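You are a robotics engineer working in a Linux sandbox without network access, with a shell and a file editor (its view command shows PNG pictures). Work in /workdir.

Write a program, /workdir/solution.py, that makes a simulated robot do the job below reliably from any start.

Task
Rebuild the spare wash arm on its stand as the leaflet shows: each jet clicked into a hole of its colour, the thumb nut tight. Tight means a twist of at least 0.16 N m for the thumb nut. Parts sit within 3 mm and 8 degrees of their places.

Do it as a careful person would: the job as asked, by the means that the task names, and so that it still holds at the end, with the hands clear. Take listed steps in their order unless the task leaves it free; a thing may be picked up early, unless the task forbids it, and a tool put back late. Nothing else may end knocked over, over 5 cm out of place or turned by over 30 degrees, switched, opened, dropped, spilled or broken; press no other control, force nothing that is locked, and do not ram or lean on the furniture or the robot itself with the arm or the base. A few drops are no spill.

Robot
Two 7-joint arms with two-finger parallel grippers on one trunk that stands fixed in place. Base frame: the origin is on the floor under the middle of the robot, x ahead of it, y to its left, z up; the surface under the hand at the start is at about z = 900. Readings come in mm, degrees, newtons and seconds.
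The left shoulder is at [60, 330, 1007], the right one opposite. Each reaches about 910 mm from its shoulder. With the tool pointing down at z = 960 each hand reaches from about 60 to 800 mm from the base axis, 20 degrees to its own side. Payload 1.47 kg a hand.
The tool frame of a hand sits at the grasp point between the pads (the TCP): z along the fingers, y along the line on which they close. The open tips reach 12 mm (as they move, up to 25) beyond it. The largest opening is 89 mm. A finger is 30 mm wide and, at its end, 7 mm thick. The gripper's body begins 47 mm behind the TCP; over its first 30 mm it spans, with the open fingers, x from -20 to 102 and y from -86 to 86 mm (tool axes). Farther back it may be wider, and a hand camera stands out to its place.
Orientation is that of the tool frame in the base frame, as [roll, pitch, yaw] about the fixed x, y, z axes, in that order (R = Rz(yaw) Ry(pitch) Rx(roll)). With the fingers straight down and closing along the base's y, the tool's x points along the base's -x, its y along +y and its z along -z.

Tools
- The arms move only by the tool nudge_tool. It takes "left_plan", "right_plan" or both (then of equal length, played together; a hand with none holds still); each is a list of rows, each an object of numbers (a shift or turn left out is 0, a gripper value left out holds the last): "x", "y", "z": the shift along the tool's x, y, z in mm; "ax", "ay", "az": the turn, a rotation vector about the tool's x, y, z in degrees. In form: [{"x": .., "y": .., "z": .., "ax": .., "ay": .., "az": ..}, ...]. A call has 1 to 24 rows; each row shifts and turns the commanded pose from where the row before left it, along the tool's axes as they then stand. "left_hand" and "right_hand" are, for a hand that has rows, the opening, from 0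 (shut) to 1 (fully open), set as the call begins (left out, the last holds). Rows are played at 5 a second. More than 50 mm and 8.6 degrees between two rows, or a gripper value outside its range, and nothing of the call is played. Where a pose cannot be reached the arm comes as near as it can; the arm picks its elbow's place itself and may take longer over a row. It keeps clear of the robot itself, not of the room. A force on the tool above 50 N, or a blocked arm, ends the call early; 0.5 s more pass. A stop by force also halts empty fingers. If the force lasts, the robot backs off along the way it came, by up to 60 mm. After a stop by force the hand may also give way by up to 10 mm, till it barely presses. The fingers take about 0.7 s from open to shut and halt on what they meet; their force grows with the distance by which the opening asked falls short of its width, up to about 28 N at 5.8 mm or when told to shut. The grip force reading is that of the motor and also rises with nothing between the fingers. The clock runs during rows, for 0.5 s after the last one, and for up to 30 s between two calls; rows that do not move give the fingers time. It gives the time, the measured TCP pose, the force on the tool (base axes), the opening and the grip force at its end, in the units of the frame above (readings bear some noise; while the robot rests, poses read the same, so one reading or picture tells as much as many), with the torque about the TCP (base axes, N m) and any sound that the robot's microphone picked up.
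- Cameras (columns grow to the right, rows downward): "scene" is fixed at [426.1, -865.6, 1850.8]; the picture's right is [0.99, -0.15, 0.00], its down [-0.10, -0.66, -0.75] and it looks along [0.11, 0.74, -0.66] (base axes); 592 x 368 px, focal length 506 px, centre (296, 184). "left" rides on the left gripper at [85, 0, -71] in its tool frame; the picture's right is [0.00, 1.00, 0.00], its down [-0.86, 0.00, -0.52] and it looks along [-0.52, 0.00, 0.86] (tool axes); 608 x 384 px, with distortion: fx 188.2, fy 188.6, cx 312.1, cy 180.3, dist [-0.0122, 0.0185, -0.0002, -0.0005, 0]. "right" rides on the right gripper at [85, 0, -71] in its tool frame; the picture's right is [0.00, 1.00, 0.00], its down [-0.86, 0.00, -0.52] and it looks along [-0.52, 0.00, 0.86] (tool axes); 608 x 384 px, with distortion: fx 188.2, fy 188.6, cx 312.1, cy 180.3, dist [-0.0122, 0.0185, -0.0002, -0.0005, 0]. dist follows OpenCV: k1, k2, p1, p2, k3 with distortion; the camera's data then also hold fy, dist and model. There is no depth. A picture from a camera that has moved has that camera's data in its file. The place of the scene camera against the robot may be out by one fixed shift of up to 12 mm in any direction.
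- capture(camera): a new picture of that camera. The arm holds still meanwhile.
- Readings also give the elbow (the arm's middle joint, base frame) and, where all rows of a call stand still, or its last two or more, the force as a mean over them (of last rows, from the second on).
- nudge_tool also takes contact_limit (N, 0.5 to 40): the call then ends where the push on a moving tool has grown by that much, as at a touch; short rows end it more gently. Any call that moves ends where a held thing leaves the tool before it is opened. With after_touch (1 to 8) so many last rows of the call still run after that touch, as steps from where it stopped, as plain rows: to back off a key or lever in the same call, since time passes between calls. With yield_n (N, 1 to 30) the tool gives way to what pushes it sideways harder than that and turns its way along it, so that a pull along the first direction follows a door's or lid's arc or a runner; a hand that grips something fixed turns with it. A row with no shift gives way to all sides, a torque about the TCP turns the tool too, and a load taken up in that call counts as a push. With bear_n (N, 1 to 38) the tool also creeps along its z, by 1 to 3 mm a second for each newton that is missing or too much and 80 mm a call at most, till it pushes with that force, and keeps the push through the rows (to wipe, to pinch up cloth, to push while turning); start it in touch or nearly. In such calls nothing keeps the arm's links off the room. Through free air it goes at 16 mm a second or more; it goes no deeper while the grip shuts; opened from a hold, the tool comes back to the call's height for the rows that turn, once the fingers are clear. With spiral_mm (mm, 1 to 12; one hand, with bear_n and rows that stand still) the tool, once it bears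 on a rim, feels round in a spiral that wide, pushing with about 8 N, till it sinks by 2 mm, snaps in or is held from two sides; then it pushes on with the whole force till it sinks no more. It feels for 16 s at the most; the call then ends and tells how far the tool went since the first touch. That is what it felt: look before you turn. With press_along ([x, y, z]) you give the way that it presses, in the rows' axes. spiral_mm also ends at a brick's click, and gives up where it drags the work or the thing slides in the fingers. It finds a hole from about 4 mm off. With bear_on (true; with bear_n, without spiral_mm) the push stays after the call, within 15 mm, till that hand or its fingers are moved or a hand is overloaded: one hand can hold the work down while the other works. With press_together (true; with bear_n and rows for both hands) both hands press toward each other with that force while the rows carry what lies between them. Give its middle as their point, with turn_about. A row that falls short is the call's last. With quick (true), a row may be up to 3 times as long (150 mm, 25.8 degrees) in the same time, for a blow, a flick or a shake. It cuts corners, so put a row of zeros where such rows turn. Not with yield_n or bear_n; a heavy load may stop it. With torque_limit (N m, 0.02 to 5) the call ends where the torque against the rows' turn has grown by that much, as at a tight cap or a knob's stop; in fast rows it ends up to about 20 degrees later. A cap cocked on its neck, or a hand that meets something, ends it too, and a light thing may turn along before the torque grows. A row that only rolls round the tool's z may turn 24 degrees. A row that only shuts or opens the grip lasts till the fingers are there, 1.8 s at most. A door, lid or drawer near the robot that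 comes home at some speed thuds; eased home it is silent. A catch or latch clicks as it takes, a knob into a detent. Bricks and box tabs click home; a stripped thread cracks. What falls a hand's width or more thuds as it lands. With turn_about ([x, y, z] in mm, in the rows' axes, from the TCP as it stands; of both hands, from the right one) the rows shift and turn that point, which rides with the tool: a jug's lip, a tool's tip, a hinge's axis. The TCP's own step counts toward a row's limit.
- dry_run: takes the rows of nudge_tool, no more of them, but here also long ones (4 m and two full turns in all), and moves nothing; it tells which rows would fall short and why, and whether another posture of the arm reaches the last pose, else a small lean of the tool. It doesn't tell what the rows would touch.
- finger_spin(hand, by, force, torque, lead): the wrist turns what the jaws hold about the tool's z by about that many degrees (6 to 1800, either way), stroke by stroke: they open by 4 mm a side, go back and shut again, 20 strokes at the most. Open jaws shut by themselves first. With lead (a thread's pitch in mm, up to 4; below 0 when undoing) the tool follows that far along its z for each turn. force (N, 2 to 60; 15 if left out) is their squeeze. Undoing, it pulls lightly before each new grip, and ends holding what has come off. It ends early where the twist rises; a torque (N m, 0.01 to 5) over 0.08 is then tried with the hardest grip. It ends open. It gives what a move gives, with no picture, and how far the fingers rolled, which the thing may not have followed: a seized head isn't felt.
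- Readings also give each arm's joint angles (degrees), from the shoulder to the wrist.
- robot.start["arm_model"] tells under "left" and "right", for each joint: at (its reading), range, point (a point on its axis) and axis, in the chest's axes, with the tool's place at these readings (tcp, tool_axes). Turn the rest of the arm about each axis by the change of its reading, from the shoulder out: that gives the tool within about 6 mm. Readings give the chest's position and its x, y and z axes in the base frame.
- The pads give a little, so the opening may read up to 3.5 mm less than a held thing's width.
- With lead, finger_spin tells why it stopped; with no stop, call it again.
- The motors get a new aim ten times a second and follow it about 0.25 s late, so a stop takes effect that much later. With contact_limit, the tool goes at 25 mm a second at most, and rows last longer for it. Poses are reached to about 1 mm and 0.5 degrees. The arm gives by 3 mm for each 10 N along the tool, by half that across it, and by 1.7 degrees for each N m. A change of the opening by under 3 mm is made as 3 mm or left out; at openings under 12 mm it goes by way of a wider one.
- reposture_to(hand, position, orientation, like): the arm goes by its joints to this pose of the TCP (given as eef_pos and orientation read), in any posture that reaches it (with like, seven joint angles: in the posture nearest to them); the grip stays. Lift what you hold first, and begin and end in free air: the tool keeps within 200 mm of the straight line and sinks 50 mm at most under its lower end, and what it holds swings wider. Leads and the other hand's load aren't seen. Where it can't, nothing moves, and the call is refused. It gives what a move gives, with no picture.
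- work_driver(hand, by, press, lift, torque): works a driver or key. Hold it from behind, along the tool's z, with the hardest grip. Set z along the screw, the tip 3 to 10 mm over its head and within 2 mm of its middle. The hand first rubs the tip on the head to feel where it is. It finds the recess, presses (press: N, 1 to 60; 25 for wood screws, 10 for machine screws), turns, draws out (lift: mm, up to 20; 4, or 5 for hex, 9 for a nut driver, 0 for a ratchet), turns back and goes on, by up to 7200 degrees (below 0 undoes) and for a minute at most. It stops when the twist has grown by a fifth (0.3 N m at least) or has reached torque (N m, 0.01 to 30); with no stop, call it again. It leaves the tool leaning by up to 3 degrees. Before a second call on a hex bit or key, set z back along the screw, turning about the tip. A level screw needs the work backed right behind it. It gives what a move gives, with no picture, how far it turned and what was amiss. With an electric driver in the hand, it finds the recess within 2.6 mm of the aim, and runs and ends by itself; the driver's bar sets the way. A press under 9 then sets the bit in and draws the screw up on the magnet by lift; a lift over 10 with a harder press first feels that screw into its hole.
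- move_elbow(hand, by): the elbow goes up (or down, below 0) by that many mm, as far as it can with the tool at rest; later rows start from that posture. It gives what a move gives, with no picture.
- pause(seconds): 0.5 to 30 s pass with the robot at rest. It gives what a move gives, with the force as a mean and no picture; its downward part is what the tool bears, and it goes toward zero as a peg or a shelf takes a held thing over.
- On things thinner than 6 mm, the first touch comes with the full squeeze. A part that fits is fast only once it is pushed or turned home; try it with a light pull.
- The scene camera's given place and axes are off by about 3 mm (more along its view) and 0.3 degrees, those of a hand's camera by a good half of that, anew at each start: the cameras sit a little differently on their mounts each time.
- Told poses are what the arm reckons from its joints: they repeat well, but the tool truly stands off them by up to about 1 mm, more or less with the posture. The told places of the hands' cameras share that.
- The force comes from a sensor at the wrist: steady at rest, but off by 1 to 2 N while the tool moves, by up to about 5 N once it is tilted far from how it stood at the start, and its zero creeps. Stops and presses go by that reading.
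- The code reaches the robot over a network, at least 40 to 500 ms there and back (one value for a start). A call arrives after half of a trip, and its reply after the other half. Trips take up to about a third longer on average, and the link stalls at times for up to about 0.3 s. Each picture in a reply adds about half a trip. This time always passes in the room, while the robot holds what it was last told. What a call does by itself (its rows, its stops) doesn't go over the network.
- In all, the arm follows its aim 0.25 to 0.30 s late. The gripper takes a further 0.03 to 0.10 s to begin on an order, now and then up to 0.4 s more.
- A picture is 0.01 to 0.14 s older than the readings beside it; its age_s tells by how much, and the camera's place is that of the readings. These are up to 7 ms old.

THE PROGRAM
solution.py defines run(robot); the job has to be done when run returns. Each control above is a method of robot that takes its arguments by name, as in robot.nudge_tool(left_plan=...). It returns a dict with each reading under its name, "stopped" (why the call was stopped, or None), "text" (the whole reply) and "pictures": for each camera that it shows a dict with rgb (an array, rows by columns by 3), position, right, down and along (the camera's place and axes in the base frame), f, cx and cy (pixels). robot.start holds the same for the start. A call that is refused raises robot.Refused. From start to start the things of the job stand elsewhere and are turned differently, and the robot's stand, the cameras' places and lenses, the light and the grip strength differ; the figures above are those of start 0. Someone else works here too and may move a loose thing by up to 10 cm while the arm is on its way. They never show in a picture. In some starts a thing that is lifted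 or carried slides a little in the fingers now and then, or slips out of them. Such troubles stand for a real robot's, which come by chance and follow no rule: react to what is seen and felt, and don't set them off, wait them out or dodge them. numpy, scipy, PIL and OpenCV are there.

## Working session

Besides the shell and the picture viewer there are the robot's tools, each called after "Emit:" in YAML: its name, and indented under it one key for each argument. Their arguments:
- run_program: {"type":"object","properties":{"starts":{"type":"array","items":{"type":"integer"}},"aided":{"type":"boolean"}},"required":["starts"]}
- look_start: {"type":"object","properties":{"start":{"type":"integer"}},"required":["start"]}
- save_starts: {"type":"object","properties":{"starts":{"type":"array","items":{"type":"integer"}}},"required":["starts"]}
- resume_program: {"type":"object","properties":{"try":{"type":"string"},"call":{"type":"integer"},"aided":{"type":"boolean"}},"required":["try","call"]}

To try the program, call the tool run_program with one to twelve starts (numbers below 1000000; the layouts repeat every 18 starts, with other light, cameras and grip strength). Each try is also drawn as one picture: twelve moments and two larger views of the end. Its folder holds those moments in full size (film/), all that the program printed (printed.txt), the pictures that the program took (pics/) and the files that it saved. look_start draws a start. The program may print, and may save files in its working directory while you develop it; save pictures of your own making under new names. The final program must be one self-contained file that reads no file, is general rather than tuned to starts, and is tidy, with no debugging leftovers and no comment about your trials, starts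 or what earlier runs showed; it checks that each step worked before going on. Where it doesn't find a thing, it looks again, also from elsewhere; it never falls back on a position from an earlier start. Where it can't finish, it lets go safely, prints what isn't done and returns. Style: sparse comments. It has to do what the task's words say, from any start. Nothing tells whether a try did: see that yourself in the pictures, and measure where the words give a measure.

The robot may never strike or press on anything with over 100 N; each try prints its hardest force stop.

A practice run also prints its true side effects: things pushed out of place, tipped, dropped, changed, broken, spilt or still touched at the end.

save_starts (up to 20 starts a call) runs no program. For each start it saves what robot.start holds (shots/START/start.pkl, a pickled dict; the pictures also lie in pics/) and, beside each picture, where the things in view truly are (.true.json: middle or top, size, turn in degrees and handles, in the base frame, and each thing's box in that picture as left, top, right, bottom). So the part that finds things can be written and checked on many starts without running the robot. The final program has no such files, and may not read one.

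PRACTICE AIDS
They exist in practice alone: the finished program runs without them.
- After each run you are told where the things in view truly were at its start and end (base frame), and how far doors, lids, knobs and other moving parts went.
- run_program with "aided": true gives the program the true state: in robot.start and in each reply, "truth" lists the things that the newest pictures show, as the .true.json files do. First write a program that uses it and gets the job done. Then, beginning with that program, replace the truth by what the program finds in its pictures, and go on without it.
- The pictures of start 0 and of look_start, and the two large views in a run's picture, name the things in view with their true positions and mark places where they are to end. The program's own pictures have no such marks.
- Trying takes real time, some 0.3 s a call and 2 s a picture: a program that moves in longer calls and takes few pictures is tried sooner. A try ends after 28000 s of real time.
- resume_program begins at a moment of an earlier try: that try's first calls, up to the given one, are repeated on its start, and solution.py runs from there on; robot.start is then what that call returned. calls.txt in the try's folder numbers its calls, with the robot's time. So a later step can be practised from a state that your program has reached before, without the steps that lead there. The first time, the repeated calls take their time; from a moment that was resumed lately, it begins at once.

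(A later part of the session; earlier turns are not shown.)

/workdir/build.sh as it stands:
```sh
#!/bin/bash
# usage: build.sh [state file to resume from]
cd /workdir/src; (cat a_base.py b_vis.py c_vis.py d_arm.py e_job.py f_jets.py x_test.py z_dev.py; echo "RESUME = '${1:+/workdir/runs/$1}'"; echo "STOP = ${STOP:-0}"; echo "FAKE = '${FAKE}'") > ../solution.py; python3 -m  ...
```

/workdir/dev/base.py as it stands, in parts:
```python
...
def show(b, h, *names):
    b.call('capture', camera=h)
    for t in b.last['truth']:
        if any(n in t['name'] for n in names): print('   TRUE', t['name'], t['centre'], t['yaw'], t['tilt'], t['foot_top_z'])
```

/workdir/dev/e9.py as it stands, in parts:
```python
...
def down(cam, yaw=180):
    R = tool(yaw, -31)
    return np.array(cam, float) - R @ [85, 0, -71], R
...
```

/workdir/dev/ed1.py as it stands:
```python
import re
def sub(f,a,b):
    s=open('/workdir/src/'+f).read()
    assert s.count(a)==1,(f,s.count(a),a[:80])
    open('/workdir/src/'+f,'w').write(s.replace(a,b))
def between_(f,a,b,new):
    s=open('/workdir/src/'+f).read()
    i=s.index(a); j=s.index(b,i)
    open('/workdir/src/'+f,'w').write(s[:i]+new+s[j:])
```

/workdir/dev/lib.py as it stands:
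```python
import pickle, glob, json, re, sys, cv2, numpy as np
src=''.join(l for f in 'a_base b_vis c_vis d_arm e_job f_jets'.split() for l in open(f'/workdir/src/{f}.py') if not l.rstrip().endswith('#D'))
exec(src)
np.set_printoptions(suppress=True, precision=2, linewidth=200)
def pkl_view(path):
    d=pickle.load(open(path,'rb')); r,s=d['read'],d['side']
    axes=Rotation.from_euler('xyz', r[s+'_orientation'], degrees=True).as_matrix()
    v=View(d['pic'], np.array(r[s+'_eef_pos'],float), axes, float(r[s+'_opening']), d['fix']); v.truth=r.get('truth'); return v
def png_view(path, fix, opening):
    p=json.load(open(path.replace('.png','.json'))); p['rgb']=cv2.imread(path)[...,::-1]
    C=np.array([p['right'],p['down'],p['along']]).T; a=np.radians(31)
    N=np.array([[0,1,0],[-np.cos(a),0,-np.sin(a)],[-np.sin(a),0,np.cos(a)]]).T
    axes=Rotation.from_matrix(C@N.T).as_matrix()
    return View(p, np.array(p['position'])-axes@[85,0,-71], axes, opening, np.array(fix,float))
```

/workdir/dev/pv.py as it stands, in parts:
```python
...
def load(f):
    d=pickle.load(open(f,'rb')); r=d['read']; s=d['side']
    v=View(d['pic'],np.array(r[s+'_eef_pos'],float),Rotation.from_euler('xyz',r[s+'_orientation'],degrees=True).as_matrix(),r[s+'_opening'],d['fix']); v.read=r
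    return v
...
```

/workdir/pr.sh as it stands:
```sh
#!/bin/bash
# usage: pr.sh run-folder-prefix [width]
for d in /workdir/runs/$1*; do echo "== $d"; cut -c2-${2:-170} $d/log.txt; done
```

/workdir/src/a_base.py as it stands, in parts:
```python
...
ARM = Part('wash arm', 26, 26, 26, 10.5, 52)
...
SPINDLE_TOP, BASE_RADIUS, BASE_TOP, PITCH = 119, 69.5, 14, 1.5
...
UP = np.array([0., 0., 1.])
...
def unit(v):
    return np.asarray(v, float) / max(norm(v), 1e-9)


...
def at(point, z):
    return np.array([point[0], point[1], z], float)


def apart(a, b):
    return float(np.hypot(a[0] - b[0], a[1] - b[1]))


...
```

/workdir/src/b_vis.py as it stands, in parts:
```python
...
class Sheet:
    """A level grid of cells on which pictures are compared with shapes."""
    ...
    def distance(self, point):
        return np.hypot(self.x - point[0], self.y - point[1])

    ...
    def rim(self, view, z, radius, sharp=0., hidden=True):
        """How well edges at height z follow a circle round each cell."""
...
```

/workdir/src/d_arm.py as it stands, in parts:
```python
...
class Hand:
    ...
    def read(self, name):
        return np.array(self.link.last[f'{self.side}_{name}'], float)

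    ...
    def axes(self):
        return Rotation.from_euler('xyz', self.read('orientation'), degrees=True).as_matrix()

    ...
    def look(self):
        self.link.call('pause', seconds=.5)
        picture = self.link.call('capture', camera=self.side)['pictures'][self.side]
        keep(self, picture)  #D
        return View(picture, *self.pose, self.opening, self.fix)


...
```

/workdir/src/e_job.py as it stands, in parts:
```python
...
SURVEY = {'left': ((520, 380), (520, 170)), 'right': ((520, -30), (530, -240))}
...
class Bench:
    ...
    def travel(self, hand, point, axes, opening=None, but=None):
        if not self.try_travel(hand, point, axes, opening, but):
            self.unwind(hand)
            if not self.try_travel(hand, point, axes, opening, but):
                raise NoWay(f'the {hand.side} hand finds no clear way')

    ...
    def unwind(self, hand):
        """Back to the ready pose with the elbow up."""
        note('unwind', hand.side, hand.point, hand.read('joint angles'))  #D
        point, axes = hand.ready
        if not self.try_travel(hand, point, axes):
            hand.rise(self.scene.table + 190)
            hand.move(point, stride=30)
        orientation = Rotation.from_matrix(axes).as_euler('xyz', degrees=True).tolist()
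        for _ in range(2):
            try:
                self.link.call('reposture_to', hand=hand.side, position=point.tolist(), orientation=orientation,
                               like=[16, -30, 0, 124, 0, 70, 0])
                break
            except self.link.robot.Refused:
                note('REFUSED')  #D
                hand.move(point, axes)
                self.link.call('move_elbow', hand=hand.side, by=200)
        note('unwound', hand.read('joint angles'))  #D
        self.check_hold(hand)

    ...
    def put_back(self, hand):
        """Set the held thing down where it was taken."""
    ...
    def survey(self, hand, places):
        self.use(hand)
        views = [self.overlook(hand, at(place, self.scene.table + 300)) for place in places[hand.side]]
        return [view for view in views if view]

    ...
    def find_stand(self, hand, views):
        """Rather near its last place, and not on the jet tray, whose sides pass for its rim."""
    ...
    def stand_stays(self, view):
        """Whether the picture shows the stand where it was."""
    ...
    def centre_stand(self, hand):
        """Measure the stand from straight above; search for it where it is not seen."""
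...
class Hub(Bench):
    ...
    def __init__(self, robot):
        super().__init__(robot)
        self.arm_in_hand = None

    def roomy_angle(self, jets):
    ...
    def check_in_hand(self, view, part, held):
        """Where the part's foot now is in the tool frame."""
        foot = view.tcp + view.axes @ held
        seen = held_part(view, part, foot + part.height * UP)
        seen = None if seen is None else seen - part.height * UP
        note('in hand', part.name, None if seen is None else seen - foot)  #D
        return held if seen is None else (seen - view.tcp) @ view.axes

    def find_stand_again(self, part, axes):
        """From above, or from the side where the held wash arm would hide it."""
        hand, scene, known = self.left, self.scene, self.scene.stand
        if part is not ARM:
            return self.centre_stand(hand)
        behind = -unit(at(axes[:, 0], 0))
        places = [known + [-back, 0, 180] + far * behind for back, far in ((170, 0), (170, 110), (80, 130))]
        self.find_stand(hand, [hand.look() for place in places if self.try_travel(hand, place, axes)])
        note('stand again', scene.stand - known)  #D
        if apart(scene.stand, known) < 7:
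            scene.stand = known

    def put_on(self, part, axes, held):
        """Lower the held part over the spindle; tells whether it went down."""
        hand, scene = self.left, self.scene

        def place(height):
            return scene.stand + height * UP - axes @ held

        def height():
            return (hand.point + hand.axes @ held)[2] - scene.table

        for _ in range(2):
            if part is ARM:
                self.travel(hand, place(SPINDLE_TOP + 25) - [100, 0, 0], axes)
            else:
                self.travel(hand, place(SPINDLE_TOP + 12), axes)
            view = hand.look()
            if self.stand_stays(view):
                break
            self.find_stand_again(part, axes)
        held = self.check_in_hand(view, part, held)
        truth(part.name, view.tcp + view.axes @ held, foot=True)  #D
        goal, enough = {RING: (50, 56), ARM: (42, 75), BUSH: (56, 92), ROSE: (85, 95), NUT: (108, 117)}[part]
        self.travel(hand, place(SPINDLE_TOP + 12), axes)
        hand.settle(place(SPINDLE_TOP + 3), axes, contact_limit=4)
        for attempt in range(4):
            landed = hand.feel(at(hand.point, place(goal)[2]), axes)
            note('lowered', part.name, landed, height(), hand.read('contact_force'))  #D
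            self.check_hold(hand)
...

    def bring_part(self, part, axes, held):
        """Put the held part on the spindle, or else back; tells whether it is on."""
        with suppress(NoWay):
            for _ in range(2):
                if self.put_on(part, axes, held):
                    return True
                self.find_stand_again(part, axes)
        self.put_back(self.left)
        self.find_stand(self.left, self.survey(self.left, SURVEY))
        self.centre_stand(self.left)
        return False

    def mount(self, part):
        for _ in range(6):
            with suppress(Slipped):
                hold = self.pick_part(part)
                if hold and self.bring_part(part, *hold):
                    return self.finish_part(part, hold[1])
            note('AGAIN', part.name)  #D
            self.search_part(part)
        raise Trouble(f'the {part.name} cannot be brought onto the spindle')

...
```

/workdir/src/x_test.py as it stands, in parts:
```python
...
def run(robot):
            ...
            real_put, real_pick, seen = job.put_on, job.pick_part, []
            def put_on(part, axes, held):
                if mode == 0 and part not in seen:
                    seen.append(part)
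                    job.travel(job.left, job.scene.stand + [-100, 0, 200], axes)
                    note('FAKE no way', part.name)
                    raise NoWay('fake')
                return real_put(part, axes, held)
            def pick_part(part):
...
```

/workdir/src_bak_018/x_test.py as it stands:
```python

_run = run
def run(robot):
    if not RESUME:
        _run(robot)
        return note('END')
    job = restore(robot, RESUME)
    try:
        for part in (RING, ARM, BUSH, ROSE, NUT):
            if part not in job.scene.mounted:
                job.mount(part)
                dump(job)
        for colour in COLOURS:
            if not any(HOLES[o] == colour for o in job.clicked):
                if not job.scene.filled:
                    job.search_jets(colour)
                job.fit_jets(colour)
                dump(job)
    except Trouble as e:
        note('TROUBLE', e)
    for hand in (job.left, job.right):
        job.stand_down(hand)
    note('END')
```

Emit:
run_program:
  starts: [200,108,218,212,213,214,215,216,217]
  aided: true

```text
start 200: the program ran to its end; ended at 259 s after 181 calls; force stops 0; side effects: none; picture: runs/032_start200/film.png
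truly, at the start (base frame, mm): spindle stand middle [605.0, -41.0, 959.0], turned -97.0 degrees; bearing ring middle [582.0, 91.0, 906.0], turned 179.0 degrees; spare wash arm middle [482.0, 36.0, 913.0], turned -89.0 degrees; hub bush middle [675.0, 200.0, 920.0], turned -90.0 degrees; rinse rose middle [675.0, 278.0, 911.0], turned -90.0 degrees; thumb nut middle [585.0, 280.0, 913.0], turned -90.0 degrees; spray jet middle [608.0, -398.0, 920.0], turned -90.0 degrees; spray jet middle [510.0, -325.0, 909.0], turned 55.0 degrees; spray jet middle [567.0, -253.0, 909.0], turned 73.0 degrees; spray jet middle [653.0, -398.0, 920.0], turned -90.0 degrees; spray jet middle [698.0, -342.0, 920.0], turned -90.0 degrees; spray jet middle [563.0, -398.0, 920.0], turned -90.0 degrees; spray jet middle [698.0, -398.0, 920.0], turned -90.0 degrees; spray jet middle [655.0, -227.0, 909.0], turned 166.0 degrees; hub parts tray middle [630.0, 240.0, 911.0], turned -90.0 degrees; label drawer middle [351.0, -150.0, 771.0], slid to 0.0 (shut 0.0, open 240.0)
truly, at the end (base frame, mm): spindle stand middle [605.0, -41.0, 959.0], turned -97.0 degrees; bearing ring middle [605.0, -41.0, 946.0], turned 168.0 degrees; spare wash arm middle [605.0, -41.0, 965.0], turned -110.0 degrees; hub bush middle [675.0, 200.0, 920.0], turned -90.0 degrees; rinse rose middle [675.0, 278.0, 911.0], turned -90.0 degrees; thumb nut middle [585.0, 280.0, 913.0], turned -90.0 degrees; spray jet middle [608.0, -398.0, 920.0], turned -90.0 degrees; spray jet middle [510.0, -325.0, 909.0], turned 55.0 degrees; spray jet middle [567.0, -253.0, 909.0], turned 73.0 degrees; spray jet middle [653.0, -398.0, 920.0], turned -90.0 degrees; spray jet middle [698.0, -342.0, 920.0], turned -90.0 degrees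; spray jet middle [563.0, -398.0, 920.0], turned -90.0 degrees; spray jet middle [698.0, -398.0, 920.0], turned -90.0 degrees; spray jet middle [655.0, -227.0, 909.0], turned 166.0 degrees; jet tray middle [630.0, -370.0, 910.0], turned -90.0 degrees; hub parts tray middle [630.0, 240.0, 911.0], turned -90.0 degrees
truly, parts that move: label drawer slides from 0 (shut) to 240 (open) mm: 0 at the start, 0 to 0 on the way, 0 at the end
#84 t137 FAKE wash arm [568.7 -24.5 899.9]
#137 t197 AGAIN wash arm
#181 t259 END

start 108: the program ran to its end; ended at 329 s after 235 calls; force stops 0; side effects: none; picture: runs/032_start108/film.png
truly, at the start (base frame, mm): spindle stand middle [640.0, 106.0, 959.0], turned -87.0 degrees; bearing ring middle [589.0, 250.0, 906.0], turned 27.0 degrees; spare wash arm middle [495.0, 82.0, 913.0], turned -87.0 degrees; hub bush middle [675.0, 350.0, 920.0], turned -90.0 degrees; rinse rose middle [675.0, 428.0, 911.0], turned -90.0 degrees; thumb nut middle [585.0, 430.0, 913.0], turned -90.0 degrees; spray jet middle [607.0, -246.0, 920.0], turned -91.0 degrees; spray jet middle [585.0, -89.0, 909.0], turned -143.0 degrees; spray jet middle [593.0, -124.0, 909.0], turned 97.0 degrees; spray jet middle [652.0, -247.0, 920.0], turned -91.0 degrees; spray jet middle [699.0, -192.0, 920.0], turned -91.0 degrees; spray jet middle [562.0, -245.0, 920.0], turned -91.0 degrees; spray jet middle [697.0, -248.0, 920.0], turned -91.0 degrees; spray jet middle [642.0, -136.0, 909.0], turned -28.0 degrees; label drawer middle [351.0, 0.0, 771.0], slid to 0.0 (shut 0.0, open 240.0); jet tray middle [631.0, -218.0, 910.0], turned -91.0 degrees
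truly, at the end (base frame, mm): spindle stand middle [640.0, 106.0, 959.0], turned -87.0 degrees; bearing ring middle [640.0, 106.0, 946.0], turned 16.0 degrees; spare wash arm middle [641.0, 107.0, 965.0], turned -68.0 degrees; hub bush middle [675.0, 350.0, 920.0], turned -90.0 degrees; rinse rose middle [675.0, 428.0, 911.0], turned -90.0 degrees; thumb nut middle [585.0, 430.0, 913.0], turned -90.0 degrees; spray jet middle [607.0, -246.0, 920.0], turned -91.0 degrees; spray jet middle [585.0, -89.0, 909.0], turned -143.0 degrees; spray jet middle [593.0, -124.0, 909.0], turned 97.0 degrees; spray jet middle [652.0, -247.0, 920.0], turned -91.0 degrees; spray jet middle [699.0, -192.0, 920.0], turned -91.0 degrees; spray jet middle [562.0, -245.0, 920.0], turned -91.0 degrees; spray jet middle [697.0, -248.0, 920.0], turned -91.0 degrees; spray jet middle [642.0, -136.0, 909.0], turned -28.0 degrees; hub parts tray middle [630.0, 390.0, 911.0], turned -90.0 degrees
truly, parts that move: label drawer slides from 0 (shut) to 240 (open) mm: 0 at the start, 0 to 0 on the way, 0 at the end
#87 t141 FAKE wash arm [610.8 119.7 900. ]
#197 t275 AGAIN wash arm
#235 t329 END

start 218: the program ran to its end; ended at 288 s after 183 calls; force stops 0; side effects: none; picture: runs/032_start218/film.png
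truly, at the start (base frame, mm): spindle stand middle [605.0, -42.0, 959.0], turned -97.0 degrees; bearing ring middle [582.0, 91.0, 906.0], turned 179.0 degrees; spare wash arm middle [482.0, 35.0, 913.0], turned -89.0 degrees; hub bush middle [675.0, 200.0, 920.0], turned -90.0 degrees; rinse rose middle [675.0, 278.0, 911.0], turned -90.0 degrees; thumb nut middle [585.0, 280.0, 913.0], turned -90.0 degrees; spray jet middle [608.0, -398.0, 920.0], turned -90.0 degrees; spray jet middle [510.0, -326.0, 909.0], turned 55.0 degrees; spray jet middle [567.0, -253.0, 909.0], turned 73.0 degrees; spray jet middle [653.0, -398.0, 920.0], turned -90.0 degrees; spray jet middle [698.0, -342.0, 920.0], turned -90.0 degrees; spray jet middle [563.0, -398.0, 920.0], turned -90.0 degrees; spray jet middle [698.0, -398.0, 920.0], turned -90.0 degrees; spray jet middle [655.0, -227.0, 909.0], turned 166.0 degrees; sixth-size steel pan middle [570.0, 760.0, 920.0], turned 90.0 degrees; hub parts tray middle [630.0, 240.0, 911.0], turned -90.0 degrees
truly, at the end (base frame, mm): spindle stand middle [665.0, -93.0, 959.0], turned -96.0 degrees; bearing ring middle [666.0, -92.0, 946.0], turned 169.0 degrees; spare wash arm middle [666.0, -93.0, 965.0], turned -59.0 degrees; hub bush middle [675.0, 200.0, 920.0], turned -90.0 degrees; rinse rose middle [675.0, 278.0, 911.0], turned -90.0 degrees; thumb nut middle [585.0, 280.0, 913.0], turned -90.0 degrees; spray jet middle [608.0, -398.0, 920.0], turned -90.0 degrees; spray jet middle [510.0, -326.0, 909.0], turned 55.0 degrees; spray jet middle [567.0, -253.0, 909.0], turned 73.0 degrees; spray jet middle [653.0, -398.0, 920.0], turned -90.0 degrees; spray jet middle [698.0, -342.0, 920.0], turned -90.0 degrees; spray jet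 middle [563.0, -398.0, 920.0], turned -90.0 degrees; spray jet middle [698.0, -398.0, 920.0], turned -90.0 degrees; spray jet middle [655.0, -227.0, 909.0], turned 166.0 degrees; jet tray middle [630.0, -370.0, 910.0], turned -90.0 degrees; hub parts tray middle [630.0, 240.0, 911.0], turned -90.0 degrees
truly, parts that move: label drawer slides from 0 (shut) to 240 (open) mm: 0 at the start, 0 to 0 on the way, 0 at the end
#93 t158 FAKE wash arm [649.9 -41.9 899.6]
#143 t224 AGAIN wash arm
#183 t288 END

start 212: the program ran to its end; ended at 230 s after 135 calls; force stops 0; side effects: none; picture: runs/032_start212/film.png
truly, at the start (base frame, mm): spindle stand middle [592.0, 21.0, 959.0], turned -81.0 degrees; bearing ring middle [538.0, 300.0, 910.0], turned -95.0 degrees; spare wash arm middle [428.0, 75.0, 913.0], turned -93.0 degrees; hub bush middle [628.0, 292.0, 920.0], turned -95.0 degrees; rinse rose middle [634.0, 370.0, 911.0], turned -95.0 degrees; thumb nut middle [545.0, 379.0, 913.0], turned -95.0 degrees; spray jet middle [558.0, -298.0, 920.0], turned -90.0 degrees; spray jet middle [617.0, -151.0, 909.0], turned -59.0 degrees; spray jet middle [468.0, -219.0, 909.0], turned -32.0 degrees; spray jet middle [603.0, -298.0, 920.0], turned -90.0 degrees; spray jet middle [648.0, -242.0, 920.0], turned -90.0 degrees; spray jet middle [513.0, -298.0, 920.0], turned -90.0 degrees; spray jet middle [648.0, -298.0, 920.0], turned -90.0 degrees; spray jet middle [522.0, -183.0, 909.0], turned -166.0 degrees; jet tray middle [580.0, -270.0, 910.0], turned -90.0 degrees; hub parts tray middle [586.0, 336.0, 911.0], turned -95.0 degrees
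truly, at the end (base frame, mm): spindle stand middle [592.0, 21.0, 959.0], turned -81.0 degrees; bearing ring middle [592.0, 22.0, 946.0], turned -109.0 degrees; spare wash arm middle [592.0, 21.0, 965.0], turned -60.0 degrees; hub bush middle [628.0, 292.0, 920.0], turned -95.0 degrees; rinse rose middle [634.0, 370.0, 911.0], turned -95.0 degrees; thumb nut middle [545.0, 379.0, 913.0], turned -95.0 degrees; spray jet middle [558.0, -298.0, 920.0], turned -90.0 degrees; spray jet middle [617.0, -151.0, 909.0], turned -59.0 degrees; spray jet middle [468.0, -219.0, 909.0], turned -32.0 degrees; spray jet middle [603.0, -298.0, 920.0], turned -90.0 degrees; spray jet middle [648.0, -242.0, 920.0], turned -90.0 degrees; spray jet middle [513.0, -298.0, 920.0], turned -90.0 degrees; spray jet middle [648.0, -298.0, 920.0], turned -90.0 degrees; spray jet middle [522.0, -183.0, 909.0], turned -166.0 degrees; hub parts tray middle [586.0, 336.0, 911.0], turned -95.0 degrees; jet tray middle [580.0, -270.0, 910.0], turned -90.0 degrees
#87 t158 FAKE wash arm [573.9 61.1 899.9]
#135 t230 END

start 213: the program ran to its end; ended at 253 s after 149 calls; force stops 0; side effects: none; picture: runs/032_start213/film.png
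truly, at the start (base frame, mm): spindle stand middle [640.0, 119.0, 959.0], turned -3.0 degrees; bearing ring middle [605.0, 353.0, 910.0], turned -94.0 degrees; spare wash arm middle [474.0, 135.0, 913.0], turned -90.0 degrees; hub bush middle [695.0, 347.0, 920.0], turned -94.0 degrees; rinse rose middle [700.0, 425.0, 911.0], turned -94.0 degrees; thumb nut middle [610.0, 433.0, 913.0], turned -94.0 degrees; spray jet middle [608.0, -248.0, 920.0], turned -90.0 degrees; spray jet middle [616.0, -124.0, 909.0], turned -4.0 degrees; spray jet middle [572.0, -91.0, 909.0], turned 77.0 degrees; spray jet middle [653.0, -248.0, 920.0], turned -90.0 degrees; spray jet middle [698.0, -192.0, 920.0], turned -90.0 degrees; spray jet middle [563.0, -248.0, 920.0], turned -90.0 degrees; spray jet middle [698.0, -248.0, 920.0], turned -90.0 degrees; spray jet middle [523.0, -187.0, 909.0], turned -89.0 degrees; jet tray middle [630.0, -220.0, 910.0], turned -90.0 degrees
truly, at the end (base frame, mm): spindle stand middle [640.0, 119.0, 959.0], turned -3.0 degrees; bearing ring middle [639.0, 118.0, 946.0], turned -118.0 degrees; spare wash arm middle [639.0, 118.0, 965.0], turned -72.0 degrees; hub bush middle [695.0, 347.0, 920.0], turned -94.0 degrees; rinse rose middle [700.0, 425.0, 911.0], turned -94.0 degrees; thumb nut middle [610.0, 433.0, 913.0], turned -94.0 degrees; spray jet middle [608.0, -248.0, 920.0], turned -90.0 degrees; spray jet middle [616.0, -124.0, 909.0], turned -4.0 degrees; spray jet middle [572.0, -91.0, 909.0], turned 77.0 degrees; spray jet middle [653.0, -248.0, 920.0], turned -90.0 degrees; spray jet middle [698.0, -192.0, 920.0], turned -90.0 degrees; spray jet middle [563.0, -248.0, 920.0], turned -90.0 degrees; spray jet middle [698.0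, -248.0, 920.0], turned -90.0 degrees; spray jet middle [523.0, -187.0, 909.0], turned -89.0 degrees; hub parts tray middle [652.0, 390.0, 911.0], turned -94.0 degrees
#49 t105 AGAIN bearing ring
#102 t182 FAKE wash arm [655.4 60.7 899.8]
#149 t253 END

start 214: the program ran to its end; ended at 208 s after 119 calls; force stops 0; side effects: none; picture: runs/032_start214/film.png
truly, at the start (base frame, mm): spindle stand middle [594.0, 50.0, 959.0], turned -35.0 degrees; bearing ring middle [531.0, 337.0, 910.0], turned 154.0 degrees; spare wash arm middle [517.0, 224.0, 913.0], turned -10.0 degrees; hub bush middle [617.0, 362.0, 920.0], turned -86.0 degrees; rinse rose middle [611.0, 440.0, 911.0], turned -86.0 degrees; thumb nut middle [521.0, 436.0, 913.0], turned -86.0 degrees; spray jet middle [608.0, -248.0, 920.0], turned -90.0 degrees; spray jet middle [521.0, -135.0, 909.0], turned -59.0 degrees; spray jet middle [640.0, -80.0, 909.0], turned -33.0 degrees; spray jet middle [653.0, -248.0, 920.0], turned -90.0 degrees; spray jet middle [698.0, -192.0, 920.0], turned -90.0 degrees; spray jet middle [563.0, -248.0, 920.0], turned -90.0 degrees; spray jet middle [698.0, -248.0, 920.0], turned -90.0 degrees; spray jet middle [598.0, -123.0, 909.0], turned 71.0 degrees; hub parts tray middle [569.0, 399.0, 911.0], turned -86.0 degrees; label drawer middle [351.0, 0.0, 771.0], slid to 0.0 (shut 0.0, open 240.0)
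truly, at the end (base frame, mm): spindle stand middle [594.0, 50.0, 959.0], turned -35.0 degrees; bearing ring middle [594.0, 50.0, 946.0], turned -143.0 degrees; spare wash arm middle [594.0, 50.0, 965.0], turned -110.0 degrees; hub bush middle [617.0, 362.0, 920.0], turned -86.0 degrees; rinse rose middle [611.0, 440.0, 911.0], turned -86.0 degrees; thumb nut middle [521.0, 436.0, 913.0], turned -86.0 degrees; spray jet middle [608.0, -248.0, 920.0], turned -90.0 degrees; spray jet middle [521.0, -135.0, 909.0], turned -59.0 degrees; spray jet middle [640.0, -80.0, 909.0], turned -33.0 degrees; spray jet middle [653.0, -248.0, 920.0], turned -90.0 degrees; spray jet middle [698.0, -192.0, 920.0], turned -90.0 degrees; spray jet middle [563.0, -248.0, 920.0], turned -90.0 degrees; spray jet middle [698.0, -248.0, 920.0], turned -90.0 degrees; spray jet middle [598.0, -123.0, 909.0], turned 71.0 degrees; hub parts tray middle [569.0, 399.0, 911.0], turned -86.0 degrees
truly, parts that move: label drawer slides from 0 (shut) to 240 (open) mm: 0 at the start, 0 to 0 on the way, 0 at the end; scoop drawer slides from 0 (shut) to 240 (open) mm: 0 at the start, 0 to 0 on the way, 0 at the end
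#76 t143 FAKE wash arm [555.6 34. 899.8]
#119 t208 END

start 215: the program ran to its end; ended at 229 s after 150 calls; force stops 0; side effects: none; picture: runs/032_start215/film.png
truly, at the start (base frame, mm): spindle stand middle [590.0, 30.0, 959.0], turned -90.0 degrees; bearing ring middle [562.0, 156.0, 906.0], turned -58.0 degrees; spare wash arm middle [450.0, 32.0, 913.0], turned -85.0 degrees; hub bush middle [666.0, 273.0, 920.0], turned -98.0 degrees; rinse rose middle [678.0, 350.0, 911.0], turned -98.0 degrees; thumb nut middle [589.0, 365.0, 913.0], turned -98.0 degrees; spray jet middle [558.0, -298.0, 921.0], turned -90.0 degrees; spray jet middle [530.0, -149.0, 909.0], turned -170.0 degrees; spray jet middle [570.0, -175.0, 909.0], turned -86.0 degrees; spray jet middle [603.0, -298.0, 921.0], turned -90.0 degrees; spray jet middle [648.0, -242.0, 921.0], turned -90.0 degrees; spray jet middle [513.0, -298.0, 921.0], turned -90.0 degrees; spray jet middle [648.0, -298.0, 921.0], turned -90.0 degrees; spray jet middle [489.0, -190.0, 909.0], turned 47.0 degrees; jet tray middle [580.0, -270.0, 910.0], turned -90.0 degrees
truly, at the end (base frame, mm): spindle stand middle [590.0, 30.0, 959.0], turned -90.0 degrees; bearing ring middle [589.0, 31.0, 946.0], turned -72.0 degrees; spare wash arm middle [589.0, 31.0, 965.0], turned -60.0 degrees; hub bush middle [666.0, 273.0, 920.0], turned -98.0 degrees; rinse rose middle [678.0, 350.0, 911.0], turned -98.0 degrees; thumb nut middle [589.0, 365.0, 913.0], turned -98.0 degrees; spray jet middle [558.0, -298.0, 921.0], turned -90.0 degrees; spray jet middle [530.0, -149.0, 909.0], turned -170.0 degrees; spray jet middle [570.0, -175.0, 909.0], turned -86.0 degrees; spray jet middle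 [603.0, -298.0, 921.0], turned -90.0 degrees; spray jet middle [648.0, -242.0, 921.0], turned -90.0 degrees; spray jet middle [513.0, -298.0, 921.0], turned -90.0 degrees; spray jet middle [648.0, -298.0, 921.0], turned -90.0 degrees; spray jet middle [489.0, -190.0, 909.0], turned 47.0 degrees; jet tray middle [580.0, -270.0, 910.0], turned -90.0 degrees; hub parts tray middle [628.0, 319.0, 911.0], turned -98.0 degrees
#102 t164 FAKE wash arm [544.8 -8. 899.9]
#150 t229 END

start 216: the program ran to its end; ended at 200 s after 134 calls; force stops 0; side effects: none; picture: runs/032_start216/film.png
truly, at the start (base frame, mm): spindle stand middle [640.0, 106.0, 959.0], turned -87.0 degrees; bearing ring middle [589.0, 250.0, 906.0], turned 27.0 degrees; spare wash arm middle [495.0, 82.0, 913.0], turned -87.0 degrees; hub bush middle [675.0, 350.0, 920.0], turned -90.0 degrees; rinse rose middle [675.0, 428.0, 911.0], turned -90.0 degrees; thumb nut middle [585.0, 430.0, 913.0], turned -90.0 degrees; spray jet middle [607.0, -246.0, 920.0], turned -91.0 degrees; spray jet middle [585.0, -89.0, 909.0], turned -143.0 degrees; spray jet middle [593.0, -124.0, 909.0], turned 97.0 degrees; spray jet middle [652.0, -247.0, 920.0], turned -91.0 degrees; spray jet middle [699.0, -192.0, 920.0], turned -91.0 degrees; spray jet middle [562.0, -245.0, 920.0], turned -91.0 degrees; spray jet middle [697.0, -248.0, 920.0], turned -91.0 degrees; spray jet middle [642.0, -136.0, 909.0], turned -28.0 degrees; jet tray middle [631.0, -218.0, 910.0], turned -91.0 degrees
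truly, at the end (base frame, mm): spindle stand middle [640.0, 106.0, 959.0], turned -87.0 degrees; bearing ring middle [640.0, 107.0, 946.0], turned 16.0 degrees; spare wash arm middle [640.0, 106.0, 965.0], turned -60.0 degrees; hub bush middle [675.0, 350.0, 920.0], turned -90.0 degrees; rinse rose middle [675.0, 428.0, 911.0], turned -90.0 degrees; thumb nut middle [585.0, 430.0, 913.0], turned -90.0 degrees; spray jet middle [607.0, -246.0, 920.0], turned -91.0 degrees; spray jet middle [585.0, -89.0, 909.0], turned -143.0 degrees; spray jet middle [593.0, -124.0, 909.0], turned 97.0 degrees; spray jet middle [652.0, -247.0, 920.0], turned -91.0 degrees; spray jet middle [699.0, -192.0, 920.0], turned -91.0 degrees; spray jet middle [562.0, -245.0, 920.0], turned -91.0 degrees; spray jet middle [697.0, -248.0, 920.0], turned -91.0 degrees; spray jet middle [642.0, -136.0, 909.0], turned -28.0 degrees; hub parts tray middle [630.0, 390.0, 911.0], turned -90.0 degrees
#83 t136 FAKE wash arm [592.8 63.5 900. ]
#134 t200 END

start 217: the program ran to its end; ended at 193 s after 129 calls; force stops 0; side effects: none; picture: runs/032_start217/film.png
truly, at the start (base frame, mm): spindle stand middle [589.0, 97.0, 959.0], turned -85.0 degrees; bearing ring middle [561.0, 301.0, 906.0], turned -168.0 degrees; spare wash arm middle [449.0, 135.0, 913.0], turned -97.0 degrees; hub bush middle [621.0, 406.0, 920.0], turned -91.0 degrees; rinse rose middle [622.0, 484.0, 911.0], turned -91.0 degrees; thumb nut middle [532.0, 487.0, 913.0], turned -91.0 degrees; spray jet middle [562.0, -199.0, 920.0], turned -87.0 degrees; spray jet middle [604.0, -141.0, 920.0], turned -87.0 degrees; spray jet middle [563.0, -35.0, 909.0], turned -165.0 degrees; spray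 jet middle [607.0, -197.0, 920.0], turned -87.0 degrees; spray jet middle [649.0, -138.0, 920.0], turned -87.0 degrees; spray jet middle [517.0, -202.0, 920.0], turned -87.0 degrees; spray jet middle [652.0, -194.0, 920.0], turned -87.0 degrees; spray jet middle [486.0, -91.0, 912.0], turned 32.0 degrees; jet tray middle [583.0, -170.0, 910.0], turned -87.0 degrees
truly, at the end (base frame, mm): spindle stand middle [589.0, 97.0, 959.0], turned -85.0 degrees; bearing ring middle [589.0, 98.0, 946.0], turned 171.0 degrees; spare wash arm middle [589.0, 98.0, 965.0], turned -60.0 degrees; hub bush middle [621.0, 406.0, 920.0], turned -91.0 degrees; rinse rose middle [622.0, 484.0, 911.0], turned -91.0 degrees; thumb nut middle [532.0, 487.0, 913.0], turned -91.0 degrees; spray jet middle [562.0, -199.0, 920.0], turned -87.0 degrees; spray jet middle [604.0, -141.0, 920.0], turned -87.0 degrees; spray jet middle [563.0, -35.0, 909.0], turned -165.0 degrees; spray jet middle [607.0, -197.0, 920.0], turned -87.0 degrees; spray jet middle [649.0, -138.0, 920.0], turned -87.0 degrees; spray jet middle [517.0, -202.0, 920.0], turned -87.0 degrees; spray jet middle [652.0, -194.0, 920.0], turned -87.0 degrees; spray jet middle [486.0, -91.0, 912.0], turned 32.0 degrees; hub parts tray middle [577.0, 447.0, 911.0], turned -91.0 degrees
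#83 t134 FAKE wash arm [613.7 72.5 900. ]
#129 t193 END
```

```bash
cd /workdir && for s in 200 108 218 212 213 214 215 216 217; do echo "=== $s"; ./pr.sh 032_start$s 150 | sed -n '/FAKE/,$p' | grep -v '   err spare\|spindle \['; done
```

```text
=== 200
84 t137 FAKE wash arm [568.7 -24.5 899.9]
84 t137 plan wash arm -89.38 10 -110.0
95 t150 stays 0.12
104 t157 stand again [ 38.1 -15.  0. ]
107 t160 stays 0.3
116 t168 stand again [-0.6 0.6 0. ]
116 t168 in hand wash arm [-0.3 -0.5 0. ]
116 t168 unwind left [ 571.3  82.9 1079.2] [ -0.7 20.5 29.2 75.5  0.1 85.4 -83.1]
118 t173 unwound [ 15.4 -29.5  1. 124.  0.3 70.4  1.2]
137 t197 stays 0.75
137 t197    err stand [-1.4 0.8]
137 t197 AGAIN wash arm
143 t205    err hub bush [1.2 0.1]
143 t205    err thumb nut [0.2 0.9]
143 t205    err rinse rose [1.3 0.7]
143 t205 plan wash arm -89.56 30 -110.0
156 t224 stays 0.41
156 t224 in hand wash arm [-0.5 -0.3 0. ]
164 t235 lowered wash arm True 51.88 [-0.3 -1.1 -1.4]
181 t259 END
=== 108
87 t141 FAKE wash arm [610.8 119.7 900. ]
87 t141 plan wash arm -87.35 0 -64.0
98 t155 stays 0.03
107 t164 stand again [-19.7 112.3  0. ]
110 t167 stays 0.32
110 t167 in hand wash arm [-0.1 -0.1 0. ]
118 t177 lowered wash arm True 71.6 [-0.8 -0.3 -2.8]
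133 t196 stand again [-94.  14.5  0. ]
136 t199 stays -0.05
145 t208 stand again [ 95.4 159.2  0. ]
148 t211 stays 0.14
157 t220 stand again [-18.3  1.4  0. ]
157 t220 in hand wash arm None
165 t233 lowered wash arm False 41.7 [-0.1 -0.1 -3.4]
178 t248 stand again [19.6 -1.  0. ]
197 t275 stays 0.76
197 t275    err stand [-0.9 0.6]
197 t275 AGAIN wash arm
203 t281    err hub bush [1.1 0.7]
203 t281    err thumb nut [0.5 1.4]
203 t281    err rinse rose [1.5 1.3]
203 t281 plan wash arm -87.81 0 -68.0
213 t297 stays 0.38
213 t297 in hand wash arm [ 0.4 -0.1 0. ]
220 t307 lowered wash arm True 52.0 [ 0.1 0.1 -2.4]
235 t329 END
=== 218
93 t158 FAKE wash arm [649.9 -41.9 899.6]
93 t158 plan wash arm -89.39 20 -60.0
110 t180 stays 0.1
119 t188 stand again [ 14.8 -49.2  0. ]
122 t192 stays 0.59
122 t192 in hand wash arm [-0.4 -0.7 0. ]
122 t192 unwind left [ 565.1 -92.8 1080.9] [ 16.6 24.  28.3 75.9 -5.5 63.6 -17.4]
124 t196 unwound [ 15.3 -29.4  1. 123.9  0.5 70.4  1. ]
143 t224 stays 0.78
143 t224    err stand [-1.9 0.1]
143 t224 AGAIN wash arm
149 t233    err hub bush [ 0.5 -0.1]
149 t233    err thumb nut [0.2 0.3]
149 t233    err rinse rose [0.6 0.4]
149 t233 plan wash arm -89.67 30 -60.0
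162 t253 stays 0.6
162 t253 in hand wash arm [-0.1 -0.3 0. ]
167 t263 lowered wash arm True 52.2 [ 0.  0.6 -1.9]
183 t288 END
=== 212
87 t158 FAKE wash arm [573.9 61.1 899.9]
87 t158 plan wash arm -92.55 0 -60.0
99 t174 stays 0.07
108 t185 stand again [ 20.6 -40.4  0. ]
111 t189 stays 0.53
111 t189 in hand wash arm [ 0.4 -1.  0. ]
119 t203 lowered wash arm True 51.39 [-0.6 0. -2.5]
135 t230 END
=== 213
102 t182 FAKE wash arm [655.4 60.7 899.8]
102 t182 plan wash arm -90.47 10 -72.0
116 t201 stays 0.08
125 t211 stand again [-15.6 59.2  0. ]
128 t215 stays 0.59
128 t215 in hand wash arm [ 0.1 -0.7 0. ]
132 t225 lowered wash arm True 51.8 [ 0.4 0. -2.1]
149 t253 END
=== 214
76 t143 FAKE wash arm [555.6 34. 899.8]
76 t143 plan wash arm -10.39 0 -110.0
88 t160 stays 0.08
97 t169 stand again [38.7 17.4 0. ]
100 t172 stays 0.47
100 t172 in hand wash arm [-0.3 0. -6. ]
104 t181 lowered wash arm True 50.4 [-0.7 0.1 -2.3]
119 t208 END
=== 215
102 t164 FAKE wash arm [544.8 -8. 899.9]
102 t164 plan wash arm -84.71 10 -60.0
113 t177 stays -0.02
122 t186 stand again [45.3 40.9 0. ]
125 t190 stays 0.55
125 t190 in hand wash arm [-0.5 -0.8 0. ]
133 t203 lowered wash arm True 51.99 [ 0.2 0. -2.5]
150 t229 END
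=== 216
83 t136 FAKE wash arm [592.8 63.5 900. ]
83 t136 plan wash arm -72.38 10 -45.0
96 t151 stays 0.04
105 t160 stand again [47.5 45.3 0. ]
108 t163 stays 0.8
108 t163 in hand wash arm [-0.2 -0.9 0. ]
116 t175 lowered wash arm True 52.1 [-0.1 0.5 -2. ]
134 t200 END
=== 217
83 t134 FAKE wash arm [613.7 72.5 900. ]
83 t134 plan wash arm -96.88 0 -60.0
93 t147 stays 0.05
102 t155 stand again [-22.8 24.5  0. ]
105 t159 stays 0.51
105 t159 in hand wash arm [ 0. -0.8 0. ]
113 t170 lowered wash arm True 51.8 [ 0. -0.6 -2.5]
129 t193 END
```

```bash
cd /workdir && cat > dev/s201.py <<'E'
exec(open('/workdir/dev/lib.py').read())
def stays(view,stand):
    sheet=Sheet(stand, BASE_RADIUS + 15, 1.5)
    return sheet.rim(view, 900 + BASE_TOP, BASE_RADIUS)[sheet.distance(stand) < 6].max()
for run in sorted(glob.glob('/workdir/runs/032_*')):
    print(run[-3:], end=': ')
    for p in sorted(glob.glob(run+'/p*.pkl')):
        d=pickle.load(open(p,'rb')); r=d['read']
        if d['side']!='left' or not 49<r['left_opening']<55 or r['left_grasp_force']<5: continue
        v=pkl_view(p); T=[t for t in (v.truth or []) if 'stand' in t['name']]
        if not T: continue
        st=at(T[0]['centre'],900); e=unit(at(v.axes[:,0],0)); rel=st-v.eye
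        print('(a%d s%d h%d: %.2f)'%(rel@e, rel@np.cross(UP,e), -rel[2], stays(v,st)), end=' ')
    print()
E
python3 dev/s201.py
```

```text
108: (a-16 s110 h245: 0.44) (a15 s172 h247: 0.32) (a124 s172 h249: 0.00) (a106 s93 h249: 0.16) (a94 s78 h244: 0.16) (a124 s140 h248: 0.00) (a234 s140 h248: 0.00) (a216 s61 h248: 0.00) (a148 s156 h244: 0.00) (a178 s219 h248: 0.00) (a290 s218 h248: 0.00) (a268 s140 h249: 0.00) (a251 s-1 h243: 0.00) (a279 s64 h248: 0.00) (a390 s62 h248: 0.00) (a371 s-14 h249: 0.00) (a289 s79 h248: 0.00) (a399 s80 h249: 0.00) (a380 s0 h249: 0.00) (a-45 s93 h245: 0.38) 
200: (a-101 s133 h260: 0.58) (a-123 s198 h261: 0.80) (a-14 s200 h262: 0.81) (a36 s113 h261: 0.54) (a-102 s93 h259: 0.29) (a-125 s157 h262: 0.62) (a-15 s158 h261: 0.74) (a35 s73 h260: 0.41) (a-68 s95 h282: 0.42) 
212: (a11 s82 h242: 0.31) (a46 s142 h247: 0.42) (a155 s144 h247: 0.00) (a130 s66 h246: 0.00) (a-33 s84 h244: 0.54) 
213: (a-102 s99 h261: 0.41) (a-79 s165 h263: 0.75) (a31 s166 h264: 0.81) (a22 s80 h264: 0.56) (a-40 s95 h261: 0.59) 
214: (a-146 s125 h244: 0.67) (a-170 s191 h248: 0.79) (a-61 s191 h247: 0.81) (a-10 s107 h248: 0.50) (a-117 s95 h244: 0.47) 
215: (a-32 s144 h262: 0.72) (a1 s206 h262: 0.80) (a114 s206 h262: 0.35) (a88 s128 h264: 0.50) (a-19 s85 h261: 0.55) 
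216: (a-1 s133 h266: 0.76) (a50 s182 h268: 0.55) (a160 s182 h267: 0.15) (a117 s121 h268: 0.38) (a-2 s68 h268: 0.81) 
217: (a-66 s77 h243: 0.32) (a-32 s139 h248: 0.70) (a79 s137 h248: 0.31) (a53 s60 h248: 0.18) (a-34 s85 h243: 0.52) 
218: (a44 s74 h275: 0.64) (a82 s135 h275: 0.79) (a192 s134 h275: 0.31) (a167 s57 h276: 0.27) (a-4 s87 h276: 0.57) (a18 s87 h284: 0.58) 
```

```bash
cd /workdir && cat > /tmp/e.py <<'E'
exec(open('/workdir/dev/ed1.py').read())
between_('e_job.py', "    def find_stand_again(self, part, axes):", "    def put_on(self", "")
between_('e_job.py', "        for _ in range(2):\n            if part is ARM:\n                self.travel(hand, place(SPINDLE_TOP + 25)", "        held = self.check_in_hand(view, part, held)", '''        # The held wash arm would hide the stand from straight above.
        self.travel(hand, place(SPINDLE_TOP + 25) - [135, 0, 0] if part is ARM else place(SPINDLE_TOP + 12), axes)
        view = hand.look()
        if not self.stand_stays(view) and not sure:
            return False
''')
sub('e_job.py', '''    def put_on(self, part, axes, held):
        """Lower the held part over the spindle; tells whether it went down."""
''', '''    def put_on(self, part, axes, held, sure):
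        """Lower the held part over the spindle; tells whether it went down. Unless sure, the stand has to show."""
''')
between_('e_job.py', "    def bring_part(self, part, axes, held):", "    def mount(self", '''    def bring_part(self, part, axes, held):
        """Put the held part on the spindle, or else back; tells whether it is on."""
        hand, scene, known = self.left, self.scene, self.scene.stand
        with suppress(NoWay):
            for attempt in range(1 if part is ARM else 3):
                if attempt:
                    self.centre_stand(hand)
                if self.put_on(part, axes, held, attempt > 0 or self.stand_confirmed):
                    return True
        self.put_back(hand)
        self.find_stand(hand, self.survey(hand, SURVEY))
        self.centre_stand(hand)
        self.stand_confirmed = part is ARM and apart(scene.stand, known) < 4
        return False

''')
sub('e_job.py', "        self.arm_in_hand = None\n", "        self.arm_in_hand, self.stand_confirmed = None, False\n")
sub('x_test.py', "def put_on(part, axes, held):", "def put_on(part, axes, held, sure):")
sub('x_test.py', "real_put(part, axes, held)", "real_put(part, axes, held, sure)")
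E
python3 /tmp/e.py; sed -n '/    def put_on/,/def finish_part/p' src/e_job.py; grep -n "find_stand_again" src/*.py
```

```text
    def put_on(self, part, axes, held, sure):
        """Lower the held part over the spindle; tells whether it went down. Unless sure, the stand has to show."""
        hand, scene = self.left, self.scene

        def place(height):
            return scene.stand + height * UP - axes @ held

        def height():
            return (hand.point + hand.axes @ held)[2] - scene.table

        # The held wash arm would hide the stand from straight above.
        self.travel(hand, place(SPINDLE_TOP + 25) - [135, 0, 0] if part is ARM else place(SPINDLE_TOP + 12), axes)
        view = hand.look()
        if not self.stand_stays(view) and not sure:
            return False
        held = self.check_in_hand(view, part, held)
        truth(part.name, view.tcp + view.axes @ held, foot=True)  #D
        goal, enough = {RING: (50, 56), ARM: (42, 75), BUSH: (56, 92), ROSE: (85, 95), NUT: (108, 117)}[part]
        self.travel(hand, place(SPINDLE_TOP + 12), axes)
        hand.settle(place(SPINDLE_TOP + 3), axes, contact_limit=4)
        for attempt in range(4):
            landed = hand.feel(at(hand.point, place(goal)[2]), axes)
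            note('lowered', part.name, landed, height(), hand.read('contact_force'))  #D
            self.check_hold(hand)
            if height() < enough:
                if (part in (RING, ARM) or not landed) and not self.feel_spindle():
                    break
                scene.stand = at(.4 * scene.stand + .6 * (hand.point + hand.axes @ held), scene.table)
                return True
            caught_on_shoulder = attempt == 0 and height() < SPINDLE_TOP - 8
            if not (caught_on_shoulder and self.feel_spindle()):
                hand.play([{}] * 3, bear_n=10, spiral_mm=4, press_along=(-hand.axes[2]).tolist())
                note('spiral', height(), hand.point + hand.axes @ held - scene.stand)  #D
                hand.rise(place(goal)[2])
        hand.rise(place(SPINDLE_TOP + 15)[2])
        return False

    def feel_spindle(self):
        """Centre the held part by touch; tells whether the spindle is in its bore."""
        hand = self.left
        hand.move(hand.point + 2 * UP)
        for way in (np.cross(UP, hand.axes[:, 1]), hand.axes[:, 1]):
            start, ends = hand.point, []
            for side in (1, -1):
                if not hand.feel(start + 11 * side * way, force=2.5, stride=.8):
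                    hand.move(start)
                    return False
                ends.append(hand.point)
                hand.move(start)
            note('spindle', ends[0] - start, ends[1] - start)  #D
            hand.settle(at(np.mean(ends, 0), start[2]), within=.6)
        hand.move(hand.point - 2 * UP)
        return True

    def bring_part(self, part, axes, held):
        """Put the held part on the spindle, or else back; tells whether it is on."""
        hand, scene, known = self.left, self.scene, self.scene.stand
        with suppress(NoWay):
            for attempt in range(1 if part is ARM else 3):
                if attempt:
                    self.centre_stand(hand)
                if self.put_on(part, axes, held, attempt > 0 or self.stand_confirmed):
                    return True
        self.put_back(hand)
        self.find_stand(hand, self.survey(hand, SURVEY))
        self.centre_stand(hand)
        self.stand_confirmed = part is ARM and apart(scene.stand, known) < 4
        return False

    def mount(self, part):
        for _ in range(6):
            with suppress(Slipped):
                hold = self.pick_part(part)
                if hold and self.bring_part(part, *hold):
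                    return self.finish_part(part, hold[1])
            note('AGAIN', part.name)  #D
            self.search_part(part)
        raise Trouble(f'the {part.name} cannot be brought onto the spindle')

    def finish_part(self, part, held):
```

```bash
cd /workdir && for f in runs/*/log.txt; do if ! grep -q FAKE $f; then awk -v f=$f '/ plan /{p=$4" "$5} / stays /{ if ($4<0.25) print f, $2, p, $4}' $f; fi; done; ./pr.sh 032_start218 140 | sed -n 8,24p; grep -l "AGAIN" runs/*/log.txt | while read f; do grep -q FAKE $f || grep -H AGAIN $f; done | cut -c1-90; grep -H LOST runs/02*/log.txt | cut -c1-90
```

```text
runs/017_start13/log.txt t100  0.01
runs/017_start9/log.txt t88  0.02
runs/018_start15/log.txt t107  0.03
runs/028_start144/log.txt t99  -0.08
runs/028_start152/log.txt t88  -0.07
41 t77    err bearing ring [-0.8 0.5]
44 t88 stays 0.0
53 t102 stays 0.78
53 t102    err stand [-1.7 0.3]
53 t102 plan bearing ring -24.59 30 -35.02
56 t106    err bearing ring [-0.5 -0.9]
71 t124 stays 0.53
71 t124 in hand bearing ring [ 0.4 -0.5 0. ]
71 t124    err bearing ring [-0.9 -1. ] dz -0.3 tilt 0
75 t129 lowered bearing ring True 116.92 [ 0.9 -0.1 -0.2]
76 t139 spiral 40.12 [ 1.4 -0.1 40.1]
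79 t141 lowered bearing ring False 49.81 [-1.7 -1.6 -0.3]
84 t147 spindle [ 0. -0.1 1.2] [-0.2 0.1 1.4]
88 t152 spindle [-0.6 -1.1 -1.3] [0.1 0. 0.4]
93 t158 FAKE wash arm [649.9 -41.9 899.6]
93 t158 plan wash arm -89.39 20 -60.0
99 t167    err spare wash [-0.7 0.5]
runs/028_start137/log.txt:#57 t105 AGAIN bearing ring
runs/028_start137/log.txt:#66 t119 AGAIN bearing ring
runs/028_start147/log.txt:#101 t170 AGAIN wash arm
runs/028_start153/log.txt:#196 t279 AGAIN thumb nut
runs/028_start139/log.txt:#493 t779 LOST yellow [ 675.8 -141.8 909.3]
runs/028_start140/log.txt:#452 t775 LOST yellow [ 463.8 -215.9 908.8]
runs/028_start143/log.txt:#575 t955 LOST red [ 483.8 -190.7 908.8]
```

```bash
cd /workdir && cat > /tmp/e.py <<'E'
exec(open('/workdir/dev/ed1.py').read())
sub('e_job.py', "attempt > 0 or self.stand_confirmed):", "attempt > 0 or part is self.false_alarm):")
sub('e_job.py', "        self.stand_confirmed = part is ARM and apart(scene.stand, known) < 4\n", "        self.false_alarm = part if apart(scene.stand, known) < 4 else None\n")
sub('e_job.py', "self.arm_in_hand, self.stand_confirmed = None, False", "self.arm_in_hand = self.false_alarm = None")
sub('e_job.py', "        self.find_stand(hand, self.survey(hand, SURVEY))\n        self.centre_stand(hand)\n        self.false", "        self.centre_stand(hand)\n        self.false")
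E
python3 /tmp/e.py; sed -n '/    def centre_stand/,/def find_arm/p' src/e_job.py;  STOP=5 FAKE='bearing ring,wash arm,hub bush,rinse rose,thumb nut' ./build.sh
```

```text
    def centre_stand(self, hand):
        """Measure the stand from straight above; search for it where it is not seen."""
        scene = self.scene
        for height in (255, 290, 255, 290):
            view = self.overlook(hand, scene.stand + height * UP)
            exact = view and centre_stand(view, scene.stand)
            seen = view and self.stand_stays(view)
            if exact is not None:
                scene.stand = exact
                truth('stand', scene.stand)  #D
                return
            if not seen and ARM in scene.mounted:
                self.find_bar_again(hand)
            elif not seen:
                self.find_stand(hand, [*filter(None, [view]), *self.survey(hand, SURVEY)])
        if not seen:
            raise Trouble('the stand is not found')

    def find_arm(self, views):
2221 ../solution.py
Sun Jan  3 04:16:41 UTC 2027
```

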